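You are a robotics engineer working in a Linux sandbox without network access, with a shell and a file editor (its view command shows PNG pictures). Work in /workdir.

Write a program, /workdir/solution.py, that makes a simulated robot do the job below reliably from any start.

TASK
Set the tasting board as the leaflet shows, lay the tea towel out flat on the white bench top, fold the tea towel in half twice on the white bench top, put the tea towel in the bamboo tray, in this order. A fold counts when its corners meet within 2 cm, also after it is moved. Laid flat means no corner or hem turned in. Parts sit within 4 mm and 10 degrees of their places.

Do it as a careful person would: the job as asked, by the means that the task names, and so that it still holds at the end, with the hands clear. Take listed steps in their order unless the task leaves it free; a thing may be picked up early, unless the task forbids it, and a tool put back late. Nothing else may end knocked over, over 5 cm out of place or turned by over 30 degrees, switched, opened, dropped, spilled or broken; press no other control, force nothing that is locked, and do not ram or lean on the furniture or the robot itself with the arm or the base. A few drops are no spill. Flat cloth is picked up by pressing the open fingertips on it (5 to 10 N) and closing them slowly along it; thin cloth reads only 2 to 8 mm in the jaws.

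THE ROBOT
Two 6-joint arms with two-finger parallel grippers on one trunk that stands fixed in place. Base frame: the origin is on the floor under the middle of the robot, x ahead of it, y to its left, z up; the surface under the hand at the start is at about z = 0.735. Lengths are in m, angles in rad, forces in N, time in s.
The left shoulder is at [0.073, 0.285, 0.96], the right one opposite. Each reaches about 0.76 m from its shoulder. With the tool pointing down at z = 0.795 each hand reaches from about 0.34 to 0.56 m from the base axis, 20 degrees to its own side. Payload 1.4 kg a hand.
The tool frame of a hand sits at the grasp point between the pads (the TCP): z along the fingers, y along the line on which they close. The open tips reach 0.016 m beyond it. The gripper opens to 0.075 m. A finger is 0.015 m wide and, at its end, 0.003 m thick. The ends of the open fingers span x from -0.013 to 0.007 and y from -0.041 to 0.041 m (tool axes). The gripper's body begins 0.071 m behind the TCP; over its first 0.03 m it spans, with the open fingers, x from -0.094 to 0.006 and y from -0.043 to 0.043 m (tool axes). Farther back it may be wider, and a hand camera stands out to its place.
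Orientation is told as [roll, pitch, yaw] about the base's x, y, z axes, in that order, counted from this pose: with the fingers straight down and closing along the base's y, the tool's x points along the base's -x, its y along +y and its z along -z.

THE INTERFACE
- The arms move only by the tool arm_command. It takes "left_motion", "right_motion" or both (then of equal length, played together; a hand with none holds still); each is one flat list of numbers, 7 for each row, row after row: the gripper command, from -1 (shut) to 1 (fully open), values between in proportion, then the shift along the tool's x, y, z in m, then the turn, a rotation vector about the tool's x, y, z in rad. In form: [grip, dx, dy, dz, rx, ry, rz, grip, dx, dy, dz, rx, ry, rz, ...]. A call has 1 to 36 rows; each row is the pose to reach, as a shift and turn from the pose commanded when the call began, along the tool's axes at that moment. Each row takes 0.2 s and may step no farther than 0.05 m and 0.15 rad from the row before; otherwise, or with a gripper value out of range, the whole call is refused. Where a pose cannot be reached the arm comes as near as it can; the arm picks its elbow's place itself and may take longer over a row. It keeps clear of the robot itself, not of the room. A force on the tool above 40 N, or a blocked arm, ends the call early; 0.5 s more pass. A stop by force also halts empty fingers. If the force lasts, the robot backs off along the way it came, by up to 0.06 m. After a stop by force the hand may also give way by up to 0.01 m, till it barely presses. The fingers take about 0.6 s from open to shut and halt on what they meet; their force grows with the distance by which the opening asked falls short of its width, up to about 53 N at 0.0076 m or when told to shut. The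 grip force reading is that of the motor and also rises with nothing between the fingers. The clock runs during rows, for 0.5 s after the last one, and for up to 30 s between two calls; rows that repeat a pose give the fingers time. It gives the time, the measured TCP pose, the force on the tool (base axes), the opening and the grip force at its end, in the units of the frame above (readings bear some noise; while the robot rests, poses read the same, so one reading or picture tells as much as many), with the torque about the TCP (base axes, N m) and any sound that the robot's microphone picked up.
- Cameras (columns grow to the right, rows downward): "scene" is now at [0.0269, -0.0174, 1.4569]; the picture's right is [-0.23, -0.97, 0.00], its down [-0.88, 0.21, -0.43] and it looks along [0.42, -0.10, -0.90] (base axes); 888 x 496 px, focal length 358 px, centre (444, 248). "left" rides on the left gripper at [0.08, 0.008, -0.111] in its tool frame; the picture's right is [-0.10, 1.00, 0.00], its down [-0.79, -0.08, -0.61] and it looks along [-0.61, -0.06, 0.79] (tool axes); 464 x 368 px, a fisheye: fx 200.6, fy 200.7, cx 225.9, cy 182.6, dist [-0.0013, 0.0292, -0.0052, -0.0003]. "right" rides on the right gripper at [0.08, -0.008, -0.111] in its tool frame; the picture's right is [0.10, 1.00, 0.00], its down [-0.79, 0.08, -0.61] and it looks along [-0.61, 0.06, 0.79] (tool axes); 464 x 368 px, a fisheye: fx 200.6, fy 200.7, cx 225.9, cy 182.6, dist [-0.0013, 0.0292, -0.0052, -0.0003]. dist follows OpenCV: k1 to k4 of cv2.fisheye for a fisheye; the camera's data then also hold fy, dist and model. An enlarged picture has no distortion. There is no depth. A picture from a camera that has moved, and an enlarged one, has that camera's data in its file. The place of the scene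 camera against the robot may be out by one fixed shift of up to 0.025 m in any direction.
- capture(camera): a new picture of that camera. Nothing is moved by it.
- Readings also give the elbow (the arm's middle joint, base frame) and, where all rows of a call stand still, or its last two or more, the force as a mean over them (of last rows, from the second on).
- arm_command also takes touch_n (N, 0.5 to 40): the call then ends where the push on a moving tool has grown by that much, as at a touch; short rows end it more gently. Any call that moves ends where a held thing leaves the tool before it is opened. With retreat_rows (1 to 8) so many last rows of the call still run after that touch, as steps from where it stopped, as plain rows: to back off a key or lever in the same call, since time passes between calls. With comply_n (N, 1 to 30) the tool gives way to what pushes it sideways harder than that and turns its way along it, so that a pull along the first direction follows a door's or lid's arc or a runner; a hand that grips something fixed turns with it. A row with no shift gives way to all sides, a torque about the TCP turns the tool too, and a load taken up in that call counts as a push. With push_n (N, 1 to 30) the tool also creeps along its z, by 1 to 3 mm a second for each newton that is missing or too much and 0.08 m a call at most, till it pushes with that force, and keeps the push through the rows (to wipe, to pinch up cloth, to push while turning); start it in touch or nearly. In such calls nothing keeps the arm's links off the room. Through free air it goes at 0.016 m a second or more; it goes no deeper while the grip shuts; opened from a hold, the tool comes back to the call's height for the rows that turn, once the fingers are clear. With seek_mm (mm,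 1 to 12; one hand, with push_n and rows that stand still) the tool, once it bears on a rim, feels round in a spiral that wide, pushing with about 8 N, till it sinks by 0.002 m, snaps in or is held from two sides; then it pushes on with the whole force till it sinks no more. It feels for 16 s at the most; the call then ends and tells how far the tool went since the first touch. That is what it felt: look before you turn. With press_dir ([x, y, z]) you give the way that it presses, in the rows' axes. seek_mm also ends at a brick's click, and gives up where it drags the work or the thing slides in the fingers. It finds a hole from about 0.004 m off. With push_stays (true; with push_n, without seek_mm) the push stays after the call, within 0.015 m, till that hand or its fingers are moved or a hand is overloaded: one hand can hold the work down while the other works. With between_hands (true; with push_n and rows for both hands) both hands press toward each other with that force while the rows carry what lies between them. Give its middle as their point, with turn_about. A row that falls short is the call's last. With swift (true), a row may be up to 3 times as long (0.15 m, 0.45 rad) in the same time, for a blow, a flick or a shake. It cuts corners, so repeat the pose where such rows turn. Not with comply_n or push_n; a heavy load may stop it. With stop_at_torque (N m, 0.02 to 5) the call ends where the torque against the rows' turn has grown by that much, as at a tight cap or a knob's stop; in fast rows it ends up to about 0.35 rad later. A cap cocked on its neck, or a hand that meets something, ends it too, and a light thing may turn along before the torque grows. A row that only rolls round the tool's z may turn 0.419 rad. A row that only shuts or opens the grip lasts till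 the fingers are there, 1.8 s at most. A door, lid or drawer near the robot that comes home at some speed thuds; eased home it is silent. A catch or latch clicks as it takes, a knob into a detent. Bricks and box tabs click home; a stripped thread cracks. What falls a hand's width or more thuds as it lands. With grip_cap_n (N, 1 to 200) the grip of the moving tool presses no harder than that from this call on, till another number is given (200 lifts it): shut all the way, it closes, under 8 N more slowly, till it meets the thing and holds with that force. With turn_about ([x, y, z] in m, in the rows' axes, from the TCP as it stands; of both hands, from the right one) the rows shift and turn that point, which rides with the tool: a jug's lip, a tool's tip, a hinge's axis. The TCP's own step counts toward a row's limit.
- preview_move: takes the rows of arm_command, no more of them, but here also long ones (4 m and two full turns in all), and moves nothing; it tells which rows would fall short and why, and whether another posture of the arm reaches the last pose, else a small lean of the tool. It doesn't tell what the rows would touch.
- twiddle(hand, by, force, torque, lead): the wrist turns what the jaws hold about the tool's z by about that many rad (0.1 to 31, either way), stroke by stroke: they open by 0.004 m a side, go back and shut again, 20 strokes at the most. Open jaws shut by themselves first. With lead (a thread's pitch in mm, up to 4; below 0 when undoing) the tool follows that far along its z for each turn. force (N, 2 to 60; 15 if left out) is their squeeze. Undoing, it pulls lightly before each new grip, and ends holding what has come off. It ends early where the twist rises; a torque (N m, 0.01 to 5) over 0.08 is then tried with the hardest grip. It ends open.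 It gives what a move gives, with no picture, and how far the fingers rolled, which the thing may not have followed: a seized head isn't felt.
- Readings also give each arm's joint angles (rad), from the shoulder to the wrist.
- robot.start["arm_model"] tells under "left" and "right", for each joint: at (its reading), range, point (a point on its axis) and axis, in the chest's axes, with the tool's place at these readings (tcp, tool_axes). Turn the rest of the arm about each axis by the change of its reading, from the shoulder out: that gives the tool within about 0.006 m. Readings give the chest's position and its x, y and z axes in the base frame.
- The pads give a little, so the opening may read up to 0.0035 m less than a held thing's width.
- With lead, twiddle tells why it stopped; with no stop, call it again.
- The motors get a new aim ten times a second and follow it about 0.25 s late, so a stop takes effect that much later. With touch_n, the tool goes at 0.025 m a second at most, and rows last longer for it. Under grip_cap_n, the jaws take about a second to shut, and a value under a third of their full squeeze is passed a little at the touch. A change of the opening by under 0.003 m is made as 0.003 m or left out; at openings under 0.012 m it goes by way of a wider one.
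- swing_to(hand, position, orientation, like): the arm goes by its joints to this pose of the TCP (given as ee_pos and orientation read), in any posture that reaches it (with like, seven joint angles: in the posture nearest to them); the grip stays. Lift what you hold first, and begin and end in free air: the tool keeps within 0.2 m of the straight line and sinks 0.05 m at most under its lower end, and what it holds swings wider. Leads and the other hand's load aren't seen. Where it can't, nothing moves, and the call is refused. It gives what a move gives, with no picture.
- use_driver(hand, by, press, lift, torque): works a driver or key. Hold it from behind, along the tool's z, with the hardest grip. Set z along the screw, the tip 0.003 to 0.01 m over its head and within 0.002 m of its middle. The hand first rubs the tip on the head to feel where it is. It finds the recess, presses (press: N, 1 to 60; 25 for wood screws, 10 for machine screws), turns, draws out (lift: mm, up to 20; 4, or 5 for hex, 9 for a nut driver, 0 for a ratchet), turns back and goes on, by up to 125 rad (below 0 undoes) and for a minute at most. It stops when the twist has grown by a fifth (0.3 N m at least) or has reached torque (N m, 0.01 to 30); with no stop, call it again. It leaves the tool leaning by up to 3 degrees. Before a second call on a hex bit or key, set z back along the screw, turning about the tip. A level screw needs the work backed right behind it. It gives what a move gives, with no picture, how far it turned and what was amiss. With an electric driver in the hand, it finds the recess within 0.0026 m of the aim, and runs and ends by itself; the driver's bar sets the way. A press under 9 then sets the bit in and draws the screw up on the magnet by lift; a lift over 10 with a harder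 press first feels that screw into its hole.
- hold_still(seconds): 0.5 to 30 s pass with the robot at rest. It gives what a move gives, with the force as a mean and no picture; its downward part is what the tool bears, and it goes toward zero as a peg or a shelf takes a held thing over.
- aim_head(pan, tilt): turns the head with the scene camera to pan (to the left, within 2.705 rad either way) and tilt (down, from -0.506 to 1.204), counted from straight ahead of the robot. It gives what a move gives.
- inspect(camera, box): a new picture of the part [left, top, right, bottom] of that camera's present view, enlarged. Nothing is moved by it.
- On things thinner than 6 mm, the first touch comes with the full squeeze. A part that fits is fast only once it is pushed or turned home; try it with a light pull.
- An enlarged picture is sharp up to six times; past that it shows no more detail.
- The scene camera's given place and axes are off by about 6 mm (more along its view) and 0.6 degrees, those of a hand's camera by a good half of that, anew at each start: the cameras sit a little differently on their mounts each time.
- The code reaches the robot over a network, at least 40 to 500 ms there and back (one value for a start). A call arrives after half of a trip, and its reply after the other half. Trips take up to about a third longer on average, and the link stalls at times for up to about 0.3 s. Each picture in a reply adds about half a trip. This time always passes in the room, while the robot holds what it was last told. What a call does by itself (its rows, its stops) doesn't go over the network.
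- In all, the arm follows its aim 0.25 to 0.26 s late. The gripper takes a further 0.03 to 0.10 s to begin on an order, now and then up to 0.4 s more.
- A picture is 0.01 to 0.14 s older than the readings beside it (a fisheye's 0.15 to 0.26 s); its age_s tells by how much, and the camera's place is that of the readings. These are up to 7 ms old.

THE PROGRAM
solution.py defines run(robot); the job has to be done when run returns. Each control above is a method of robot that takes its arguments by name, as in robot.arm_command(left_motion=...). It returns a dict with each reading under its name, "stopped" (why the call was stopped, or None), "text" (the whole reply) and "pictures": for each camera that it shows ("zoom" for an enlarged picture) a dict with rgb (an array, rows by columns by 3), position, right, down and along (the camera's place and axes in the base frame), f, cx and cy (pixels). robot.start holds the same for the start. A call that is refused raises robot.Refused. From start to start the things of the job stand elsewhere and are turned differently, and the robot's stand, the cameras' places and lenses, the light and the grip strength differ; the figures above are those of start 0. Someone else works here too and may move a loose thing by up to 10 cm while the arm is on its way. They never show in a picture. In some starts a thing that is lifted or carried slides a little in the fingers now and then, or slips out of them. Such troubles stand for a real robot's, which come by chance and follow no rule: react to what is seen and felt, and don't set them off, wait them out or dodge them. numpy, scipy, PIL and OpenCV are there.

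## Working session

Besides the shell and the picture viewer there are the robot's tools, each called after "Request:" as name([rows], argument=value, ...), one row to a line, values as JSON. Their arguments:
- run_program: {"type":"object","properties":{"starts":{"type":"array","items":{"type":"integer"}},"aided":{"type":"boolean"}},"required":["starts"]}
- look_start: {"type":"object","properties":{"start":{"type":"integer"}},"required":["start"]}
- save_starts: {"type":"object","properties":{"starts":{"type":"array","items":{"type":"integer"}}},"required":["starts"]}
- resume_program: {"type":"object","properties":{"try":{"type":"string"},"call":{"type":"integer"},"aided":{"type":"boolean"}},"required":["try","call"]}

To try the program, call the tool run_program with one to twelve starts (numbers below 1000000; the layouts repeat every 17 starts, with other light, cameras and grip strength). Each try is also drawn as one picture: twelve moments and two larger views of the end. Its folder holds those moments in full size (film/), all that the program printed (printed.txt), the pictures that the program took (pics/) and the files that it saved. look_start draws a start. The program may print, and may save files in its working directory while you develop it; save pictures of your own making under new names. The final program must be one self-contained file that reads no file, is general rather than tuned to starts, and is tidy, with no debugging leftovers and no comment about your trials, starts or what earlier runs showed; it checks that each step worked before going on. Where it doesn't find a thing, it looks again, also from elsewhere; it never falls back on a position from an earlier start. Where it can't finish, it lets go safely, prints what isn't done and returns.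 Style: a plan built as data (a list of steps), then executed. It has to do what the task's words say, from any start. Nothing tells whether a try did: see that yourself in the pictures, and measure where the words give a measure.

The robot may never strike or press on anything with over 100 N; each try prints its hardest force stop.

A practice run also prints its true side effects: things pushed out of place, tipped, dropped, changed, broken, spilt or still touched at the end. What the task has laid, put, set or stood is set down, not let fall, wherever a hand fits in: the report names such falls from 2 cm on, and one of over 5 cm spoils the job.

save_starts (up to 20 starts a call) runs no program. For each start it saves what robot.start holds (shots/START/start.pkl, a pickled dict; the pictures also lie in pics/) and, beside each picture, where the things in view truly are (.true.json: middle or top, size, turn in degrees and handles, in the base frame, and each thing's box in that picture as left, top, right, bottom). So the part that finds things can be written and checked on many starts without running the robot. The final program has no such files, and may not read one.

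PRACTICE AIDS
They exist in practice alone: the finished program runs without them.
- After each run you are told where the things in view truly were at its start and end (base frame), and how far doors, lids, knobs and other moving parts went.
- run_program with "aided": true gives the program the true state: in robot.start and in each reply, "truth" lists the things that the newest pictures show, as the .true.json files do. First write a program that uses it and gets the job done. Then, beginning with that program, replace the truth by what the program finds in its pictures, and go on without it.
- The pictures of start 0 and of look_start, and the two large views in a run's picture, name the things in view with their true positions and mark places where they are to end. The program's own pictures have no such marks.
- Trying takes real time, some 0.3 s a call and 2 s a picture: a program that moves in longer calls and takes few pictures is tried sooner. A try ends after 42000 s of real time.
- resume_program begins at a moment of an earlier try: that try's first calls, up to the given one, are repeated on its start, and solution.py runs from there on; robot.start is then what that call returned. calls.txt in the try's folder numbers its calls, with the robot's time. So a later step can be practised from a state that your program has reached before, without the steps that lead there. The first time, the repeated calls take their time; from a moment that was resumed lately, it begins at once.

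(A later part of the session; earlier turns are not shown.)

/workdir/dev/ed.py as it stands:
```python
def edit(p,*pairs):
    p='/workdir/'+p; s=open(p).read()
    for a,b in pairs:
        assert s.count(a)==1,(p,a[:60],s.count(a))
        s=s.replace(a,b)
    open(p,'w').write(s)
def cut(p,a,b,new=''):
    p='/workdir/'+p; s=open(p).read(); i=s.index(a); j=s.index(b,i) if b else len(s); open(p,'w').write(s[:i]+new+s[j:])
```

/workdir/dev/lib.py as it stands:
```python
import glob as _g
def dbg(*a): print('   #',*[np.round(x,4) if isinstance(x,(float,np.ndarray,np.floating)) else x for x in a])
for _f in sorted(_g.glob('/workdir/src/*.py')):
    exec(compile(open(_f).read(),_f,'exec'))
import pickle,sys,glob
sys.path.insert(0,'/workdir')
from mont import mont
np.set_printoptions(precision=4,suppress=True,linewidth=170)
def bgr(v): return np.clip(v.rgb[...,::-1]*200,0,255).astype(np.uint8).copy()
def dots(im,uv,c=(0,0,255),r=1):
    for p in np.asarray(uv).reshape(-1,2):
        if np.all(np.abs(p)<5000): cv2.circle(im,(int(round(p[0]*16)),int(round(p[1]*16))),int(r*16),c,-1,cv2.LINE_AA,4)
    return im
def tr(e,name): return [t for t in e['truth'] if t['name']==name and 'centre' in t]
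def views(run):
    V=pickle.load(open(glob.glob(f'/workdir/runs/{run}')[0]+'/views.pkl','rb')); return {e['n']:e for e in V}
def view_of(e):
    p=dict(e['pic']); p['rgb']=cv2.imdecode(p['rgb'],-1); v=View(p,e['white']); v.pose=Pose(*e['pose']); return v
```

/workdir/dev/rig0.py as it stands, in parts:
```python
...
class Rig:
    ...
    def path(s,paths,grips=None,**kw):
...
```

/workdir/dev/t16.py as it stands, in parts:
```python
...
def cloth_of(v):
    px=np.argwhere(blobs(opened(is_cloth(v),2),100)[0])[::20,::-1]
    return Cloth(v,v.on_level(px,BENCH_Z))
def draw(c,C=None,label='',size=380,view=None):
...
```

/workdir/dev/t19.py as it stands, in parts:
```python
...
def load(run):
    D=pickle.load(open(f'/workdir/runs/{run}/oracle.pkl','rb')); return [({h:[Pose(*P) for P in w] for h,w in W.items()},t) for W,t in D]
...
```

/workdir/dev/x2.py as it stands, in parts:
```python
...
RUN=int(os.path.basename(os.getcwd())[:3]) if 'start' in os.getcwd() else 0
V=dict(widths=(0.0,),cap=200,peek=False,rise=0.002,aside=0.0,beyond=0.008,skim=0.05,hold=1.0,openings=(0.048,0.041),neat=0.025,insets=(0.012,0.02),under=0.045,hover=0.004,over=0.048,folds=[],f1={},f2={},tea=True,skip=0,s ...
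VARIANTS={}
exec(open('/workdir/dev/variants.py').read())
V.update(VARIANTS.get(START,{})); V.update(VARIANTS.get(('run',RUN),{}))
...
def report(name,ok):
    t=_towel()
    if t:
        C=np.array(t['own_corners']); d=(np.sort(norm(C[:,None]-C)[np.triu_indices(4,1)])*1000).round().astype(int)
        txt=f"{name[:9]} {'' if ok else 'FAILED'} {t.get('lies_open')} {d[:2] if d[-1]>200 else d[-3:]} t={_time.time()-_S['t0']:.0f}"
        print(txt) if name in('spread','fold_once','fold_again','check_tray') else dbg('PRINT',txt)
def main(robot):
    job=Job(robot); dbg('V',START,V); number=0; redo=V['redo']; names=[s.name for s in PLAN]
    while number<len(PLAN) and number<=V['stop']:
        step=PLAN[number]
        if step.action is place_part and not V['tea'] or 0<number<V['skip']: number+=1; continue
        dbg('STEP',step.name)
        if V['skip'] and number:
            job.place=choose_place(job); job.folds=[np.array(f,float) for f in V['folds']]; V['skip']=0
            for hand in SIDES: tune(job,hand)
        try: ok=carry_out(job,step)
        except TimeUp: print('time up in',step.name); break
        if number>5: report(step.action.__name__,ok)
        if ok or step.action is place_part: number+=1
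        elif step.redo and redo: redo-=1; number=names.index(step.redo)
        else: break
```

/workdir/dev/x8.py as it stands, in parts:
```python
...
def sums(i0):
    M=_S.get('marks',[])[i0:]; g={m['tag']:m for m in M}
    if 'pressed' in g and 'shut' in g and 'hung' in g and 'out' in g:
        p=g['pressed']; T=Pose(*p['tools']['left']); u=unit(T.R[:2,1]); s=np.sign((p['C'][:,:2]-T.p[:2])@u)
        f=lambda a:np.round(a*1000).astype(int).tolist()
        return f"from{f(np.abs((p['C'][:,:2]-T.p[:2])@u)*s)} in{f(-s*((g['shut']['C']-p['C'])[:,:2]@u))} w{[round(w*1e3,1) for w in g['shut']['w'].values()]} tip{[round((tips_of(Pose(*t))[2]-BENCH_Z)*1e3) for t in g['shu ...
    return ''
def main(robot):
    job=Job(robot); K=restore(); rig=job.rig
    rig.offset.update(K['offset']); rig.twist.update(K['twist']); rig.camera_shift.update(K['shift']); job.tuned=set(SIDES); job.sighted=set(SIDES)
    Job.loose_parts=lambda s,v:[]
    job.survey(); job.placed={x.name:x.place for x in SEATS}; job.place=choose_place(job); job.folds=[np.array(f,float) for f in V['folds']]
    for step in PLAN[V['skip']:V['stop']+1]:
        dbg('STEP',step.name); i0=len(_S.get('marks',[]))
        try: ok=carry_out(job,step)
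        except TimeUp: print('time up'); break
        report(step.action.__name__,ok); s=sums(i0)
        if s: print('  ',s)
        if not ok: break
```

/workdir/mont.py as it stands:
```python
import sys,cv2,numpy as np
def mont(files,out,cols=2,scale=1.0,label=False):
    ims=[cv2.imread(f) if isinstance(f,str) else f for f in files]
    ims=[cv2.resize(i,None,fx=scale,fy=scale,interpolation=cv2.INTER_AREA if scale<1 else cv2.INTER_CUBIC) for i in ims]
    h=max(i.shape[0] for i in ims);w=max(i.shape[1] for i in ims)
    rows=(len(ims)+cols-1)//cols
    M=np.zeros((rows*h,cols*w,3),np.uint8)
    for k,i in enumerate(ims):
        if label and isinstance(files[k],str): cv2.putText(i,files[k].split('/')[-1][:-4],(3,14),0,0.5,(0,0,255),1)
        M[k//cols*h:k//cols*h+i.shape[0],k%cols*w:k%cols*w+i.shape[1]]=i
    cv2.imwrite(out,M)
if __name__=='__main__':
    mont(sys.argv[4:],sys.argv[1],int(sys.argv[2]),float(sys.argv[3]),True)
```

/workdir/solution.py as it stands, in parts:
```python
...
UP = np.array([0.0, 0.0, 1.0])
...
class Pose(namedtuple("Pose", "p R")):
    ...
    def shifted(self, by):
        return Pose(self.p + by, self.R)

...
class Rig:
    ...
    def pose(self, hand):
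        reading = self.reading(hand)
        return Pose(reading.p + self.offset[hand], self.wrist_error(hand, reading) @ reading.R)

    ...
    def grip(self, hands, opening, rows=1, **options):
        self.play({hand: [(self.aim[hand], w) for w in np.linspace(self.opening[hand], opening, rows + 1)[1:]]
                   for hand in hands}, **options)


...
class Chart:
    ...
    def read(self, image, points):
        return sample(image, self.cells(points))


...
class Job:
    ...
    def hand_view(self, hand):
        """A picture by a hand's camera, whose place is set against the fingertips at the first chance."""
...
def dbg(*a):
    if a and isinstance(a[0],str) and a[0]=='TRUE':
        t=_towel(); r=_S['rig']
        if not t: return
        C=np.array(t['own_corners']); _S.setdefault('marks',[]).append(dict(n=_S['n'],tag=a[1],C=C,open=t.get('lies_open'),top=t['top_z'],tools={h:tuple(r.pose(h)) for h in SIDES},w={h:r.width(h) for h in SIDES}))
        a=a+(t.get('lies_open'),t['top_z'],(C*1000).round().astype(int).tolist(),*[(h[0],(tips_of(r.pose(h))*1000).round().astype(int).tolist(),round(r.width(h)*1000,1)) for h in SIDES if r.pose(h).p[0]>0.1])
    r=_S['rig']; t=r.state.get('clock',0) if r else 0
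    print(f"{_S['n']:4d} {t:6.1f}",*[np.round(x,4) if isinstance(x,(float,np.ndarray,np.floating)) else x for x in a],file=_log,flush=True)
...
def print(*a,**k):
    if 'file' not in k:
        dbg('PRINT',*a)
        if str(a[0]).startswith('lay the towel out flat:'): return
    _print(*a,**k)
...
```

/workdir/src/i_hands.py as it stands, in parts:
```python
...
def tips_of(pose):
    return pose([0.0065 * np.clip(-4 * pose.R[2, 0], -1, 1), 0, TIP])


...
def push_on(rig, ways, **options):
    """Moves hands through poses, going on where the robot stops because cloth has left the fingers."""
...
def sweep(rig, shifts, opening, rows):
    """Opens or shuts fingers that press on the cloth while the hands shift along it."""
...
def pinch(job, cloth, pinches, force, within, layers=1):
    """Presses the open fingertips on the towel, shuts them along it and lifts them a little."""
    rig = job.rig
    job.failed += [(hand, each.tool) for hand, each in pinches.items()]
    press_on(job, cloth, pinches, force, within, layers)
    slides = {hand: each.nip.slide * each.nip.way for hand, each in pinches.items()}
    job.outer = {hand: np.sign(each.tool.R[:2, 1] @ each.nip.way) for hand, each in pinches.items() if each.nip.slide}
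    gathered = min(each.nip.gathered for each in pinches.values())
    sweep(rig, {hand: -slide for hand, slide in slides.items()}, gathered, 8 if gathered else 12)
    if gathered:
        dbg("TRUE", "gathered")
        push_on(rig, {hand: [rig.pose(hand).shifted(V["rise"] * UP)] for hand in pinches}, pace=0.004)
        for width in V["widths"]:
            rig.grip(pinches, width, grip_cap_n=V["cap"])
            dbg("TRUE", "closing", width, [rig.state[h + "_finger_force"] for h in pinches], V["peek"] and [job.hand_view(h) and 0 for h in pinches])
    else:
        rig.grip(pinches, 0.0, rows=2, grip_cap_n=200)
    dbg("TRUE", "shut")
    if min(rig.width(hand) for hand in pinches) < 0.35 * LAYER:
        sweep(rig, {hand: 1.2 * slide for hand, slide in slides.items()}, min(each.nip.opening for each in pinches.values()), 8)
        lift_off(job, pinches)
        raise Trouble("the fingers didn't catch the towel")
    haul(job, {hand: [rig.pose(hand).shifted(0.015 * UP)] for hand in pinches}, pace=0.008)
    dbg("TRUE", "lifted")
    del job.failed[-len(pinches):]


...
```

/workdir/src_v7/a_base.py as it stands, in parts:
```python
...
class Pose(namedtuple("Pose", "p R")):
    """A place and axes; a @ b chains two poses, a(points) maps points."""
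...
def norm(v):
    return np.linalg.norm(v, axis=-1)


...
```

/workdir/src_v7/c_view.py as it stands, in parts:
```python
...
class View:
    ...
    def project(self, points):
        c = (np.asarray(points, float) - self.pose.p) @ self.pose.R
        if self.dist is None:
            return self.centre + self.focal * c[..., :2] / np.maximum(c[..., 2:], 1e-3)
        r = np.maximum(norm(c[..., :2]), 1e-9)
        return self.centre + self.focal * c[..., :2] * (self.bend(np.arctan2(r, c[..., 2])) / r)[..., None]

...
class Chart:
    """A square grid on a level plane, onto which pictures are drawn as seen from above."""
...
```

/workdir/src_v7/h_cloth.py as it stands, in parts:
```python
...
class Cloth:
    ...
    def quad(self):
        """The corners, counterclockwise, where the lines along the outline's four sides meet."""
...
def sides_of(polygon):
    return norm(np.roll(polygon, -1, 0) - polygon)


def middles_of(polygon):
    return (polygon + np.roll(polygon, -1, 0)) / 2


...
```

```bash
cd /workdir/dev; cat > /tmp/e.py <<'E'
import sys; sys.path.insert(0,'/workdir/dev')
from ed import *
cut('src/i_hands.py','    sweep(rig, {hand: -slide for hand, slide in slides.items()}, gathered','    dbg("TRUE", "shut")','''    sweep(rig, {hand: -slide for hand, slide in slides.items()}, gathered, V["rows"])
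    if gathered:
        dbg("TRUE", "gathered", V["peek"] and [job.hand_view(h) and 0 for h in pinches])
        push_on(rig, {hand: [rig.pose(hand).shifted(V["rise"] * UP)] for hand in pinches}, opening=0.0, press=V["press2"])
    rig.grip(pinches, 0.0, rows=2, grip_cap_n=200)
''')
E
python3 /tmp/e.py
sed -i 's/V=dict(widths=(0.0,),cap=200,peek=False,rise=0.002,/V=dict(rows=12,press2=0.0,peek=False,rise=0.0,/' x2.py
cat > variants.py <<'E'
V.update(src='037_start208',folds=[[0,1]],skip=9,stop=9)
VARIANTS={('run',45):dict(f2=dict(opening=0.066,gathered=0.0)),
('run',46):dict(f2=dict(opening=0.066,gathered=0.013),peek=True),
('run',47):dict(f2=dict(opening=0.066,gathered=0.0,force=15.0)),
('run',48):dict(f2=dict(opening=0.071,gathered=0.016),peek=True)}
E
python3 - <<'E'
s=open('/workdir/dev/x8.py').read()
s=s.replace("report(step.action.__name__,ok); s=sums(i0)\n        if s: print('  ',s)","report(step.action.__name__,ok)")
open('/workdir/dev/x8.py','w').write(s)
E
python3 build.py x2.py x8.py; python3 -c "import ast;ast.parse(open('/workdir/solution.py').read())"
```

```text
2754 lines
```

Request:
resume_program(try="037_start208", call=610, aided=true)

```text
start 208: the program ran to its end; ended at 697 s after 41 calls; force stops 0; side effects: none; picture: runs/045_start208/film.png
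truly, at the start (base frame, m): tasting board middle [0.51, -0.305, 0.743], turned -103.0 degrees; clay teapot middle [0.367, -0.268, 0.759], turned -95.0 degrees; teapot lid middle [0.352, -0.449, 0.748], turned -165.0 degrees; tasting cup middle [0.278, -0.165, 0.752], turned 171.0 degrees; tasting cup middle [0.276, -0.255, 0.752], turned -40.0 degrees; tasting cup middle [0.267, -0.462, 0.752], turned -27.0 degrees; tea towel middle [0.461, -0.006, 0.75], its own corners [[0.495, 0.115, 0.736], [0.422, 0.025, 0.736], [0.474, -0.104, 0.736], [0.529, 0.009, 0.736]], 31% lying open; white bench top top [0.57, -0.01, 0.735], turned -90.0 degrees; bamboo tray top [0.41, 0.325, 0.739], turned -90.0 degrees; bamboo tray middle [0.41, 0.325, 0.746], turned -90.0 degrees
truly, at the end (base frame, m): tasting board middle [0.51, -0.305, 0.743], turned -103.0 degrees; clay teapot middle [0.546, -0.315, 0.769], turned -103.0 degrees; teapot lid middle [0.547, -0.313, 0.799], turned -38.0 degrees; tasting cup middle [0.473, -0.296, 0.762], turned -141.0 degrees; tasting cup middle [0.487, -0.231, 0.762], turned -41.0 degrees; tasting cup middle [0.457, -0.361, 0.762], turned -39.0 degrees; tea towel middle [0.457, -0.015, 0.739], its own corners [[0.526, -0.085, 0.745], [0.527, -0.082, 0.74], [0.531, -0.082, 0.739], [0.508, -0.09, 0.738]], 26% lying open; white bench top top [0.57, -0.01, 0.735], turned -90.0 degrees; bamboo tray top [0.41, 0.325, 0.739], turned -90.0 degrees; bamboo tray middle [0.41, 0.325, 0.746], turned -90.0 degrees
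fold_agai  0.26 [20 21 24] t=237
real 237 clock 696.6 calls 40
```

Request:
resume_program(try="037_start208", call=610, aided=true)

```text
start 208: the program ran to its end; ended at 700 s after 51 calls; force stops 0; side effects: none; picture: runs/046_start208/film.png
truly, at the start (base frame, m): tasting board middle [0.51, -0.305, 0.743], turned -103.0 degrees; clay teapot middle [0.367, -0.268, 0.759], turned -95.0 degrees; teapot lid middle [0.352, -0.449, 0.748], turned -165.0 degrees; tasting cup middle [0.278, -0.165, 0.752], turned 171.0 degrees; tasting cup middle [0.276, -0.255, 0.752], turned -40.0 degrees; tasting cup middle [0.267, -0.462, 0.752], turned -27.0 degrees; tea towel middle [0.461, -0.006, 0.75], its own corners [[0.495, 0.115, 0.736], [0.422, 0.025, 0.736], [0.474, -0.104, 0.736], [0.529, 0.009, 0.736]], 31% lying open; white bench top top [0.57, -0.01, 0.735], turned -90.0 degrees; bamboo tray top [0.41, 0.325, 0.739], turned -90.0 degrees; bamboo tray middle [0.41, 0.325, 0.746], turned -90.0 degrees
truly, at the end (base frame, m): tasting board middle [0.51, -0.305, 0.743], turned -103.0 degrees; clay teapot middle [0.546, -0.315, 0.769], turned -103.0 degrees; teapot lid middle [0.547, -0.313, 0.799], turned -38.0 degrees; tasting cup middle [0.473, -0.296, 0.762], turned -141.0 degrees; tasting cup middle [0.487, -0.231, 0.762], turned -41.0 degrees; tasting cup middle [0.457, -0.361, 0.762], turned -39.0 degrees; tea towel middle [0.457, -0.012, 0.74], its own corners [[0.524, -0.093, 0.74], [0.526, -0.088, 0.736], [0.529, -0.073, 0.737], [0.51, -0.077, 0.736]], 27% lying open; white bench top top [0.57, -0.01, 0.735], turned -90.0 degrees; bamboo tray top [0.41, 0.325, 0.739], turned -90.0 degrees; bamboo tray middle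 [0.41, 0.325, 0.746], turned -90.0 degrees
fold_agai  0.27 [19 21 22] t=289
real 288 clock 700.3 calls 50
```

Request:
resume_program(try="037_start208", call=610, aided=true)

```text
start 208: the program ran to its end; ended at 705 s after 47 calls; force stops 0; side effects: none; picture: runs/047_start208/film.png
truly, at the start (base frame, m): tasting board middle [0.51, -0.305, 0.743], turned -103.0 degrees; clay teapot middle [0.367, -0.268, 0.759], turned -95.0 degrees; teapot lid middle [0.352, -0.449, 0.748], turned -165.0 degrees; tasting cup middle [0.278, -0.165, 0.752], turned 171.0 degrees; tasting cup middle [0.276, -0.255, 0.752], turned -40.0 degrees; tasting cup middle [0.267, -0.462, 0.752], turned -27.0 degrees; tea towel middle [0.461, -0.006, 0.75], its own corners [[0.495, 0.115, 0.736], [0.422, 0.025, 0.736], [0.474, -0.104, 0.736], [0.529, 0.009, 0.736]], 31% lying open; white bench top top [0.57, -0.01, 0.735], turned -90.0 degrees; bamboo tray top [0.41, 0.325, 0.739], turned -90.0 degrees; bamboo tray middle [0.41, 0.325, 0.746], turned -90.0 degrees
truly, at the end (base frame, m): tasting board middle [0.51, -0.305, 0.743], turned -103.0 degrees; clay teapot middle [0.546, -0.315, 0.769], turned -103.0 degrees; teapot lid middle [0.547, -0.313, 0.799], turned -38.0 degrees; tasting cup middle [0.473, -0.296, 0.762], turned -141.0 degrees; tasting cup middle [0.487, -0.231, 0.762], turned -41.0 degrees; tasting cup middle [0.457, -0.361, 0.762], turned -39.0 degrees; tea towel middle [0.453, -0.016, 0.739], its own corners [[0.513, -0.098, 0.742], [0.513, -0.092, 0.736], [0.53, -0.08, 0.736], [0.508, -0.084, 0.737]], 27% lying open; white bench top top [0.57, -0.01, 0.735], turned -90.0 degrees; bamboo tray top [0.41, 0.325,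 0.739], turned -90.0 degrees; bamboo tray middle [0.41, 0.325, 0.746], turned -90.0 degrees
fold_agai  0.27 [21 22 25] t=316
real 315 clock 704.5 calls 46
```

Request:
resume_program(try="037_start208", call=610, aided=true)

```text
start 208: the program ran to its end; ended at 698 s after 46 calls; force stops 0; side effects: none; picture: runs/048_start208/film.png
truly, at the start (base frame, m): tasting board middle [0.51, -0.305, 0.743], turned -103.0 degrees; clay teapot middle [0.367, -0.268, 0.759], turned -95.0 degrees; teapot lid middle [0.352, -0.449, 0.748], turned -165.0 degrees; tasting cup middle [0.278, -0.165, 0.752], turned 171.0 degrees; tasting cup middle [0.276, -0.255, 0.752], turned -40.0 degrees; tasting cup middle [0.267, -0.462, 0.752], turned -27.0 degrees; tea towel middle [0.461, -0.006, 0.75], its own corners [[0.495, 0.115, 0.736], [0.422, 0.025, 0.736], [0.474, -0.104, 0.736], [0.529, 0.009, 0.736]], 31% lying open; white bench top top [0.57, -0.01, 0.735], turned -90.0 degrees; bamboo tray top [0.41, 0.325, 0.739], turned -90.0 degrees; bamboo tray middle [0.41, 0.325, 0.746], turned -90.0 degrees
truly, at the end (base frame, m): tasting board middle [0.51, -0.305, 0.743], turned -103.0 degrees; clay teapot middle [0.546, -0.315, 0.769], turned -103.0 degrees; teapot lid middle [0.547, -0.313, 0.799], turned -38.0 degrees; tasting cup middle [0.473, -0.296, 0.762], turned -141.0 degrees; tasting cup middle [0.487, -0.231, 0.762], turned -41.0 degrees; tasting cup middle [0.457, -0.361, 0.762], turned -39.0 degrees; tea towel middle [0.457, -0.014, 0.74], its own corners [[0.526, -0.084, 0.743], [0.528, -0.08, 0.738], [0.526, -0.086, 0.738], [0.505, -0.094, 0.739]], 27% lying open; white bench top top [0.57, -0.01, 0.735], turned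 -90.0 degrees; bamboo tray top [0.41, 0.325, 0.739], turned -90.0 degrees; bamboo tray middle [0.41, 0.325, 0.746], turned -90.0 degrees
fold_agai  0.27 [22 24 27] t=247
real 247 clock 698.1 calls 45
```

```bash
cd /workdir/dev; python3 t50.py 045 046 047 048 | grep -v "opened\|look\|ready"
```

```text
045_start208
 order near-top near-bot far-top far-bot; along -142 -148 142 139 | line -138 -138 -134 -129 z   3   1   3   1
  shut     in  48  36  29  28 | line  -3  -5   5   4 w  44  54
  lifted   in  55  41  29  28 | line  -7  -7   5   4 w  43  46
  hung     u  -14  -8  12  10 | line  -1  -1  -2   4 z  12  -6  -2  -3 w  43  46
  laid     u  -15   7   4   3 | line  -5   2   0   2 z  -2  -2   5   0 w  41  46
  out      u  -15   8   3   4 | line  -5   3   0   3 z  -2  -1   5   0 w 143 143
046_start208
 order near-top near-bot far-top far-bot; along -141 -147 143 140 | line -133 -132 -139 -133 z   3   1   3   1
  gathered in  29  30  28  28 | line  -6  -7   0  -1 w 122 114
  shut     in  31  30  30  29 | line  -5  -8  -1  -2 w  39  43
  lifted   in  41  40  29  28 | line  -7 -10  -2  -3 w  39  41
  hung     u  -11  -4   9   6 | line  13   1 -11  -2 z   2  -3   1   0 w  39  41
  laid     u  -12   7   2   4 | line   6  10 -10  -5 z  -2  -1   3  -2 w  37  41
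  out      u  -12   7   2   4 | line   6  10 -10  -5 z  -1   0   3  -1 w 134 136
047_start208
 order near-top near-bot far-top far-bot; along -141 -147 143 140 | line -130 -130 -137 -130 z   3   1   3   1
  shut     in  31  25  28  28 | line  -7  -6   0  -2 w  48  44
  lifted   in  17  11  41  40 | line  -2   0  -8  -9 w  27  41
  hung     u  -11  -9  11   9 | line   4   4  -7   0 z   3 -10   4   2 w  27  41
  laid     u   -8  13  -3  -2 | line   4   9 -10  -4 z  -1  -2   5  -1 w  29  41
  out      u   -8  14  -3  -3 | line   4   9 -10  -4 z  -1  -2   4  -2 w 141 143
048_start208
 order near-top near-bot far-top far-bot; along -141 -147 143 140 | line -137 -136 -135 -129 z   3   1   3   1
  gathered in  30  30  27  27 | line  -3  -4   2   1 w 158 143
  shut     in  49  35  30  30 | line  -6  -3   3   2 w  36  46
  lifted   in  59  44  27  27 | line  -9  -6   2   1 w  36  44
  hung     u  -13  -8  11  10 | line  -5  -1   0   6 z  12  -5  -3  -3 w  36  44
  laid     u  -17   4   6   7 | line  -8   0   2   6 z   0  -1   3  -1 w  34  44
  out      u  -16   5   5   7 | line  -8   0   2   6 z   0  -1   4  -1 w 143 141
```

```bash
cd /workdir/dev; cat raw.py; grep -n "TRUE\|hover\|pressed" ../runs/046_start208/dbg.txt | cut -c1-230; ls ../runs/046_start208/pics | grep png
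```

```text
from lib import *
# raw.py cols width run:n,n   pictures cropped to the towel, true corners as small dots
ims=[]; W=int(sys.argv[2])
for a in sys.argv[3:]:
    run,ns=a.split(':'); V=views(run+'*')
    for n in ns.split(','):
        k=min(V,key=lambda k:abs(k-int(n))); e=V[k]; v=view_of(e); im=np.clip(v.rgb[...,::-1]*300,0,255).astype(np.uint8)
        px=np.argwhere((blobs(opened(is_cloth(v),2),50) or [np.ones(im.shape[:2],bool)])[0]); lo,hi=px.min(0),px.max(0); c=(lo+hi)/2; r=(hi-lo).max()/2+12; s=W/2/r
        M=np.array([[s,0,W/2-s*c[1]],[0,s,W/2-s*c[0]]]); im=cv2.warpAffine(im,M,(W,W),flags=cv2.INTER_CUBIC)
        t=[x for x in e['truth'] or [] if x['name']=='tea towel' and 'own_corners' in x]
        if t:
            for i,p in enumerate(v.project(t[0]['own_corners'])):
                p=M@[*p,1]
                if np.abs(p).max()<3000: cv2.circle(im,(int(p[0]),int(p[1])),2,(0,0,255),-1); cv2.putText(im,'ABCD'[i],(int(p[0])+4,int(p[1])-4),0,.45,(0,0,255),1)
        cv2.putText(im,f"{run} {k} {e['cam']}",(3,14),0,.55,(0,0,255),1); ims.append(im)
mont(ims,'../pics/a.png',int(sys.argv[1]),1)
4:   5  636.9 TRUE look 0.51 0.749 [[580, -53, 737], [576, -47, 736], [289, -59, 736], [295, -59, 738]]
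11:  13  654.3 hover right [ 7.081 -1.465 15.855]
12:  14  656.1 hover right [ 2.081 -1.965 10.955]
13:  15  657.9 pressed right -1.0553 [ 1.981 -3.765  0.   ] [1.5, -0.1, 10.5]
15:  18  660.7 hover left [ 4.368 -0.435 12.245]
17:  21  663.6 hover left [ 2.75   1.507 10.757]
19:  24  666.6 hover left [ 2.706  1.699 10.783]
21:  27  669.6 hover left [-0.393  1.785  9.939]
23:  30  672.3 pressed left 0.4612 [-1.635  2.055  0.182] [-0.9, 0.0, 11.0]
24:  30  672.3 TRUE pressed 0.51 0.748 [[579, -53, 738], [576, -47, 736], [289, -59, 736], [295, -59, 738]] ('l', [431, 76, 737], 66.0) ('r', [436, -44, 737], 65.5)
25:  35  680.2 TRUE gathered [0, 0] 0.41 0.764 [[551, -54, 738], [548, -49, 736], [319, -65, 736], [324, -64, 738]] ('l', [427, 75, 736], 12.2) ('r', [436, -42, 737], 11.4)
26:  37  682.3 TRUE shut 0.41 0.766 [[549, -55, 738], [547, -50, 736], [319, -66, 736], [326, -63, 738]] ('l', [430, 73, 738], 3.9) ('r', [439, -40, 739], 4.3)
27:  38  683.3 TRUE lifted 0.4 0.785 [[550, -56, 738], [548, -51, 736], [329, -67, 736], [336, -64, 739]] ('l', [435, 73, 756], 3.9) ('r', [444, -39, 759], 4.1)
28:  43  687.7 TRUE hung [0, 0] 0.09 0.915 [[449, -68, 775], [446, -59, 774], [436, -56, 771], [429, -44, 776]] ('l', [438, 73, 886], 3.9) ('r', [441, -40, 889], 4.1)
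29:  45  691.8 TRUE ready 0.09 0.914 [[624, -99, 780], [623, -92, 778], [614, -81, 768], [609, -71, 773]] ('l', [619, 45, 885], 3.7) ('r', [617, -66, 888], 4.1)
30:  46  694.5 TRUE laid [[0.49, 0.73, -0.48], [0.58, -0.59, -0.56]] 0.25 0.775 [[523, -93, 741], [525, -88, 736], [528, -73, 737], [509, -77, 736]] ('l', [420, 46, 746], 3.7) ('r', [420, -66, 747], 4.1)
31:  48  696.7 TRUE opened 0.24 0.786 [[524, -94, 740], [526, -88, 736], [529, -73, 737], [510, -77, 736]] ('l', [431, 47, 754], 13.4) ('r', [436, -65, 760], 13.6)
32:  49  698.3 TRUE out 0.27 0.764 [[524, -93, 740], [526, -88, 736], [529, -73, 737], [510, -77, 736]] ('l', [391, 49, 761], 13.4) ('r', [396, -66, 769], 13.6)
660_scene.png
661_zoom.png
662_scene.png
663_zoom.png
664_zoom.png
669_right.png
671_left.png
678_left.png
681_left.png
684_left.png
687_left.png
691_left.png
694_right.png
696_left.png
702_right.png
704_left.png
```

```bash
cd /workdir/dev; python3 - <<'E'
from lib import *
import cv2
ims=[]
for f in ['694_right','696_left','702_right','704_left']:
    im=cv2.imread(f'../runs/046_start208/pics/{f}.png'); im=im[60:340,80:380]
    im=np.clip((im/255.)**0.7*290,0,255).astype(np.uint8)
    ims.append(cv2.resize(im,None,fx=2.2,fy=2.2,interpolation=cv2.INTER_CUBIC))
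cv2.imwrite('../pics/a.png',np.vstack([np.hstack(ims[:2]),np.hstack(ims[2:])]))
E
```

```text
(no output)
```

View /workdir/pics/a.png

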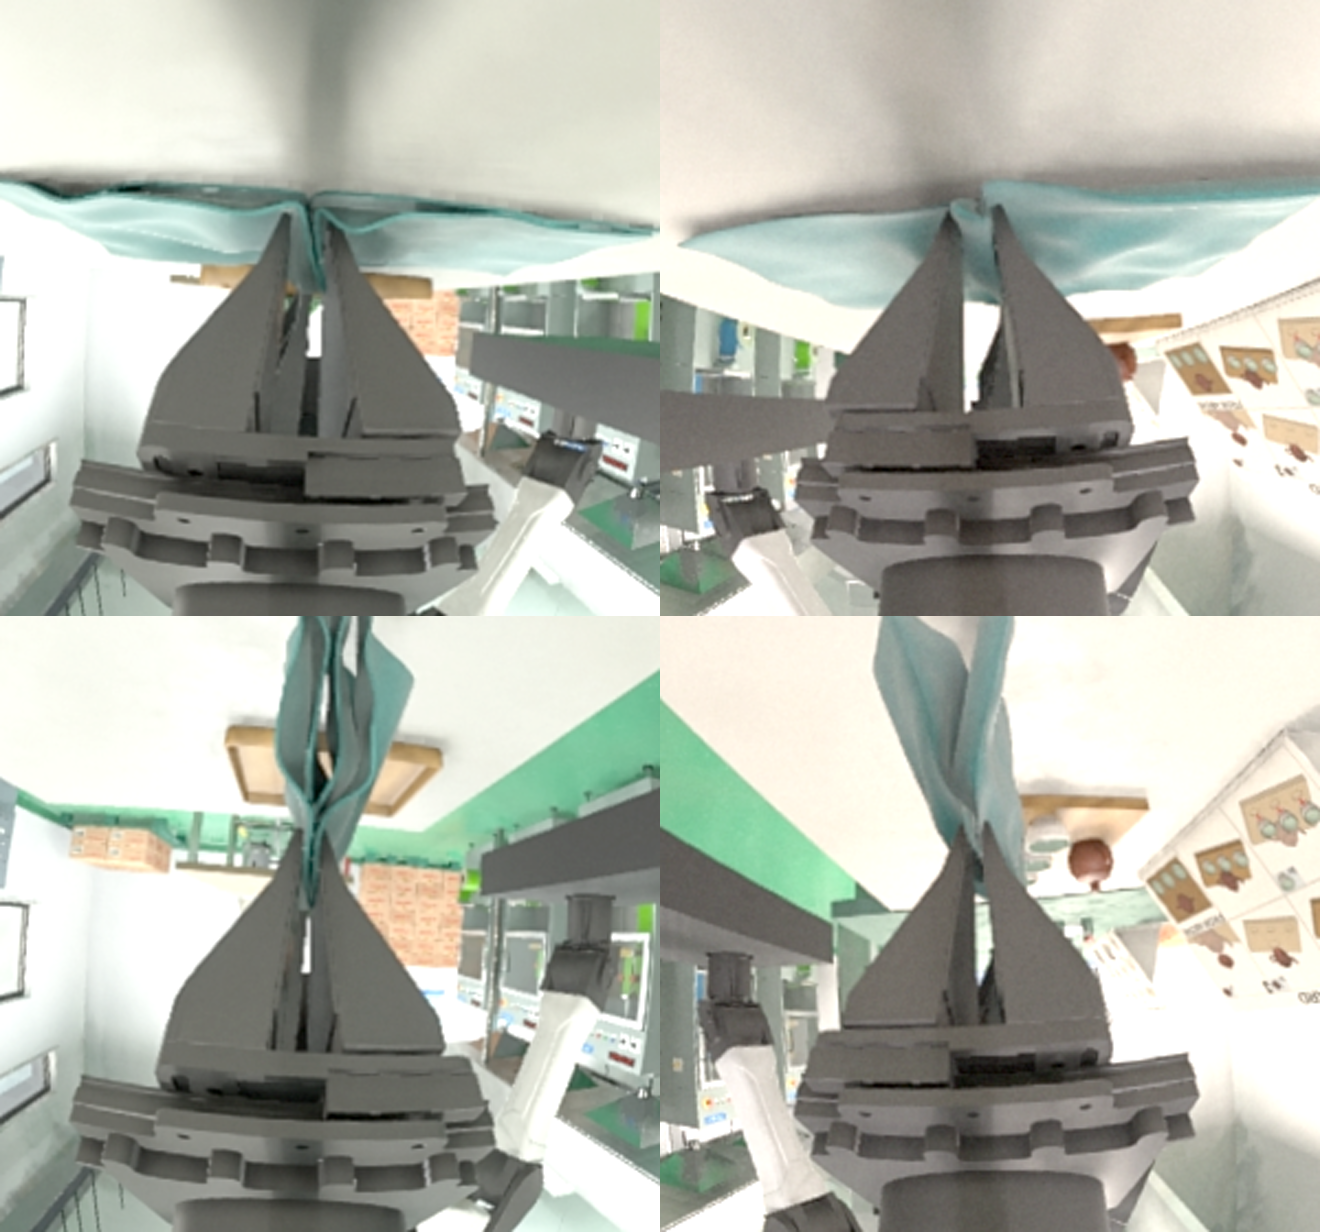

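```bash
cd /workdir; ls runs/046_start208 runs/046_start208/film; python3 -c "
import cv2,glob
for f in sorted(glob.glob('runs/046_start208/film/*'))[-3:]: print(f,cv2.imread(f).shape if f.endswith(('png','jpg')) else '')
print(cv2.imread('runs/046_start208/film.png').shape)"
```

```text
runs/046_start208:
calls.pkl
calls.txt
dbg.txt
film
film.png
marks.pkl
pics
printed.txt
solution.py
views.pkl

runs/046_start208/film:
00_630s.png
01_630s.png
02_637s.png
03_637s.png
04_637s.png
05_639s.png
06_639s.png
07_672s.png
08_672s.png
09_672s.png
10_700s.png
11_700s.png
runs/046_start208/film/09_672s.png (400, 640, 3)
runs/046_start208/film/10_700s.png (400, 640, 3)
runs/046_start208/film/11_700s.png (400, 640, 3)
(1000, 1280, 3)
```

```bash
cd /workdir/dev; cat lib.py | head -40; grep -n "def cloth_of" -A8 t16.py; python3 - <<'E'
from lib import *
from t16 import cloth_of
import pickle
V=views('046*'); ks=sorted(V); print([(k,V[k]['cam']) for k in ks])
e=V[5]; v=view_of(e); c=cloth_of(e)
q=c.quad(); print(q.round(4), middles_of(q).round(4), sides_of(q).round(4))
ch=Chart(q.mean(0),0.17,0.0004,0.737); im=np.clip(ch.draw(v,v.rgb)[...,::-1]*330,0,255).astype(np.uint8).copy()
def px(p): 
    d=norm(ch.points[...,:2]-np.array(p)[:2]); i=np.unravel_index(d.argmin(),d.shape); return int(i[1]),int(i[0])
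M=pickle.load(open('../runs/046_start208/marks.pkl','rb')); p=[m for m in M if m['tag']=='pressed'][0]
for h,t in p['tools'].items():
    T=Pose(*t)
    for s in(-1,1): cv2.circle(im,px(tips_of(T)+s*0.033*T.R[:,1]),3,(0,0,255),-1)
for m in middles_of(q): cv2.circle(im,px(m),3,(255,0,0),-1)
for m in q: cv2.circle(im,px(m),2,(255,0,0),-1)
cv2.imwrite('../pics/a.png',im)
E
```

```text
import glob as _g
def dbg(*a): print('   #',*[np.round(x,4) if isinstance(x,(float,np.ndarray,np.floating)) else x for x in a])
for _f in sorted(_g.glob('/workdir/src/*.py')):
    exec(compile(open(_f).read(),_f,'exec'))
import pickle,sys,glob
sys.path.insert(0,'/workdir')
from mont import mont
np.set_printoptions(precision=4,suppress=True,linewidth=170)
def bgr(v): return np.clip(v.rgb[...,::-1]*200,0,255).astype(np.uint8).copy()
def dots(im,uv,c=(0,0,255),r=1):
    for p in np.asarray(uv).reshape(-1,2):
        if np.all(np.abs(p)<5000): cv2.circle(im,(int(round(p[0]*16)),int(round(p[1]*16))),int(r*16),c,-1,cv2.LINE_AA,4)
    return im
def tr(e,name): return [t for t in e['truth'] if t['name']==name and 'centre' in t]
def views(run):
    V=pickle.load(open(glob.glob(f'/workdir/runs/{run}')[0]+'/views.pkl','rb')); return {e['n']:e for e in V}
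def view_of(e):
    p=dict(e['pic']); p['rgb']=cv2.imdecode(p['rgb'],-1); v=View(p,e['white']); v.pose=Pose(*e['pose']); return v
2:def cloth_of(v):
3-    px=np.argwhere(blobs(opened(is_cloth(v),2),100)[0])[::20,::-1]
4-    return Cloth(v,v.on_level(px,BENCH_Z))
5-def draw(c,C=None,label='',size=380,view=None):
6-    im=np.clip(c.chart.draw(view,view.rgb)[...,::-1]*250,0,255).astype(np.uint8); n=im.shape[0]; k=size/n
7-    im=np.ascontiguousarray(cv2.resize(im,(size,size),interpolation=cv2.INTER_AREA if k<1 else cv2.INTER_LINEAR).transpose(1,0,2)[::-1,::-1])
8-    px=lambda p:(size-1-c.chart.cells(p)*k)[...,::-1]
9-    for q in c.corners():
10-        u=px(q.point).astype(int); col=(0,0,255) if q.trust>0.4 else (255,0,0)
[(1, 'scene'), (2, 'scene'), (3, 'scene'), (4, 'scene'), (5, 'scene'), (9, 'right'), (11, 'left'), (18, 'left'), (21, 'left'), (24, 'left'), (27, 'left'), (30, 'left'), (33, 'right'), (35, 'left'), (41, 'right'), (43, 'left')]Traceback (most recent call last):
  File "<stdin>", line 5, in <module>
  File "/workdir/dev/t16.py", line 3, in cloth_of
    px=np.argwhere(blobs(opened(is_cloth(v),2),100)[0])[::20,::-1]
                                ~~~~~~~~^^^
  File "/workdir/src/e_find.py", line 28, in is_cloth
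    return view.teal > 0.05
           ^^^^^^^^^
AttributeError: 'dict' object has no attribute 'teal'
```

```bash
cd /workdir/dev; cat > tv.py <<'E'
from lib import *
from t16 import cloth_of
# tv.py cols size RUN:n ...  towel from above (x up, y left) with quad, true corners, and the fingertips of the next press
ims=[]; S=int(sys.argv[2])
for a in sys.argv[3:]:
    run,n=a.split(':'); V=views(run+'*'); ks=[k for k in V if V[k]['cam']=='scene']; k=max(ks) if n=='end' else min(ks,key=lambda k:abs(k-int(n))); e=V[k]; v=view_of(e); c=cloth_of(v)
    q=c.quad(); mid=q.mean(0); R=np.abs(c.line-mid).max()+0.015
    g=np.linspace(R,-R,S); P=np.stack([*np.meshgrid(mid[0]+g,mid[1]+g,indexing='ij'),np.full((S,S),0.738)],-1)
    uv=v.project(P.reshape(-1,3)).reshape(S,S,2).astype(np.float32); im=cv2.remap(v.rgb.astype(np.float32),uv[...,0],uv[...,1],cv2.INTER_CUBIC)[...,::-1]
    im=np.clip(im*330,0,255).astype(np.uint8).copy(); px=lambda p:tuple(int(round(t)) for t in ((mid+R-np.array(p)[:2])/(2*R)*(S-1))[::-1])
    M=pickle.load(open(glob.glob(f'../runs/{run}*')[0]+'/marks.pkl','rb')); p=[m for m in M if m['tag']=='pressed' and k<m['n']<k+45]
    for h,t in (p[0]['tools'].items() if p else []):
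        T=Pose(*t)
        for s in(-1,1): cv2.circle(im,px(tips_of(T)+s*p[0]['w'][h]/2*T.R[:,1]),3,(0,140,255),-1)
    for m in [*middles_of(q),*q]: cv2.circle(im,px(m),2,(255,0,0),-1)
    t=[x for x in e['truth'] or [] if x['name']=='tea towel' and 'own_corners' in x]
    for p in (t[0]['own_corners'] if t else []): cv2.circle(im,px(p),2,(0,0,255),-1)
    cv2.putText(im,f'{run} {k}',(3,14),0,.5,(0,0,255),1); ims.append(im); print(run,k,(middles_of(q)*1e3).round().tolist(),(sides_of(q)*1e3).round())
mont(ims,'../pics/a.png',int(sys.argv[1]),1)
E
python3 tv.py 1 800 046:5
```

```text
046 5 [[284.0, 8.0], [436.0, -61.0], [583.0, 16.0], [432.0, 85.0]] [148. 296. 144. 302.]
```

View /workdir/pics/a.png

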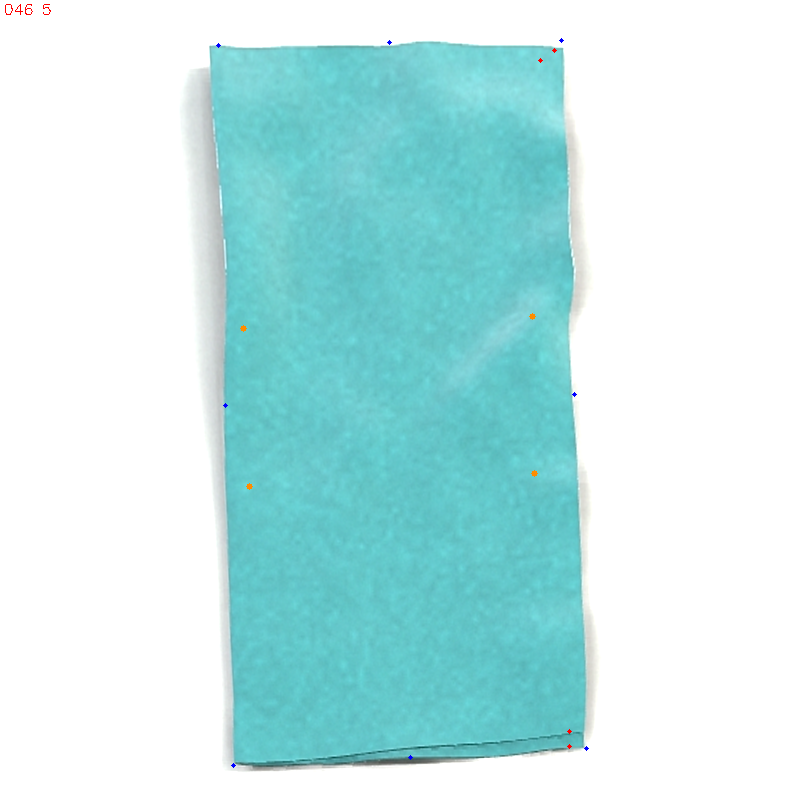

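```bash
cd /workdir/dev; python3 - <<'E'
import pickle,glob,numpy as np
S=[];H=[]
for d in glob.glob('../runs/03[4-7]*'):
    try: M=pickle.load(open(d+'/marks.pkl','rb'))
    except Exception: continue
    for m in M:
        C=m['C']; s=np.linalg.norm(C-np.roll(C,1,0),axis=1)
        if m['tag']=='look' and (m['open'] or 0)>0.9: S+=list(s)
        if m['tag'] in('hung',): H+=list(s)
S=np.array(S)*1e3;H=np.array(H)*1e3
print(len(S),np.percentile(S,[25,50,75,90,97,100]).round(1)); print(len(H),np.percentile(H,[50,75,90,97,100]).round(1))
print(np.histogram(S,np.arange(270,306,2)))
E
python3 - <<'E'
import json,glob
d=json.load(open(glob.glob('/workdir/shots/0/**/*scene*.true.json',recursive=True)[0]))
for t in (d if isinstance(d,list) else d.get('things',d)):
    if 'towel' in str(t)[:60]: print(t)
E
```

```text
360 [269.  280.  288.1 291.5 293.3 296.5]
1036 [217.1 268.7 285.8 291.  295.8]
(array([15, 13, 11, 18, 24, 19, 23, 15, 30, 34, 29, 23,  8,  1,  0,  0,  0]), array([270, 272, 274, 276, 278, 280, 282, 284, 286, 288, 290, 292, 294,
       296, 298, 300, 302, 304]))
{'name': 'tea towel', 'centre': [0.457, -0.099, 0.75], 'corners': [[0.522, -0.215, 0.74], [0.465, 0.023, 0.736], [0.423, 0.022, 0.741], [0.473, -0.235, 0.746]], 'top_z': 0.779, 'own_corners': [[0.465, 0.023, 0.736], [0.414, -0.08, 0.736], [0.498, -0.199, 0.736], [0.527, -0.047, 0.736]], 'lies_open': 0.32, 'box': [388, 174, 489, 244]}
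```

```bash
cd /workdir/dev; cp -r ../src ../src_v8; grep -n "def come_to" -A42 ../src/f_world.py
```

```text
109:    def come_to(self, goals, opening):
110-        """Brings empty hands down to poses from above."""
111-        rig, aside = self.rig, self.parted(goals)
112-        rig.move({hand: self.way_to(hand, pose) for hand, pose in aside.items()}, opening, **BRISK)
113-        rig.move({hand: [self.over(hand, pose, max(pose.p[2], 0.84), 0.02), pose] + [goals[hand]] * (aside is not goals)
114-                  for hand, pose in aside.items()})
115-
116-    def survey(self):
117-        """Looks the bench over with the arms out of the way; gives the picture."""
118-        rig = self.rig
119-        self.park()
120-        view = rig.look("scene")
121-        if self.tray is None:
122-            tray, score = find_tray(view, WORK_MIDDLE, 0.75, [])
123-            self.tray = levelled(tray, BENCH_Z) if score > 0.75 else None
124-        board, close = board_in_scene(rig, view, self.tray)
125-        if self.board is None:
126-            rig.shift_camera("scene", [view, close], UP * (BOARD_Z - board.p[2]))
127-            board = board.at_height(BOARD_Z)
128-            self.bench = find_bench(view, robot_mask(rig, view))
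129-            self.placed = {seat.name: seat.place for seat in seats_filled(close, board)}
130-        else:
131-            board = Pose(close.on_level(close.project(board.p), BOARD_Z), board.R)
132-        self.board = levelled(board, BOARD_Z)
133-        self.leaflet = find_leaflet(view, self.bench, self.board) or self.leaflet
134-        others = [block for block in (Block(self.board, BOARD_HALF, 0.0, BOARD_Z), self.leaflet) if block]
135-        tray, score = find_tray(view, WORK_MIDDLE, 0.75, others)
136-        if score > 0.55:
137-            self.tray = levelled(tray, BENCH_Z)
138-        self.cloth_blocks = self.heap_blocks(view)
139-        self.loose = self.loose_parts(view) if len(self.placed) < len(SEATS) else []
140-        dbg("survey", self.board.p, np.degrees(self.board.yaw), list(self.placed), *[(p.kind.name, p.pose.p.round(3).tolist()) for p in self.loose])
141-        return view
142-
143-    def heap_blocks(self, view):
144-        """Posts that stand for the crumpled towel."""
145-        chart = Chart(WORK_MIDDLE, 0.6, 0.005, BENCH_Z + 0.01)
146-        cloth = (chart.draw(view, is_cloth(view)) > 0.5) & (beyond_edge(self.bench, BENCH_HALF, chart.points) < -0.02)
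147-        depth = ndimage.distance_transform_edt(opened(cloth, 1))[::4, ::4] * chart.cell
148-        return [Block(upright(point), np.zeros(2), 0.011, BENCH_Z + min(0.02 + inset, 0.055))
149-                for point, inset in zip(chart.points[::4, ::4][depth > 0], depth[depth > 0])]
150-
151-    def loose_parts(self, view):
```

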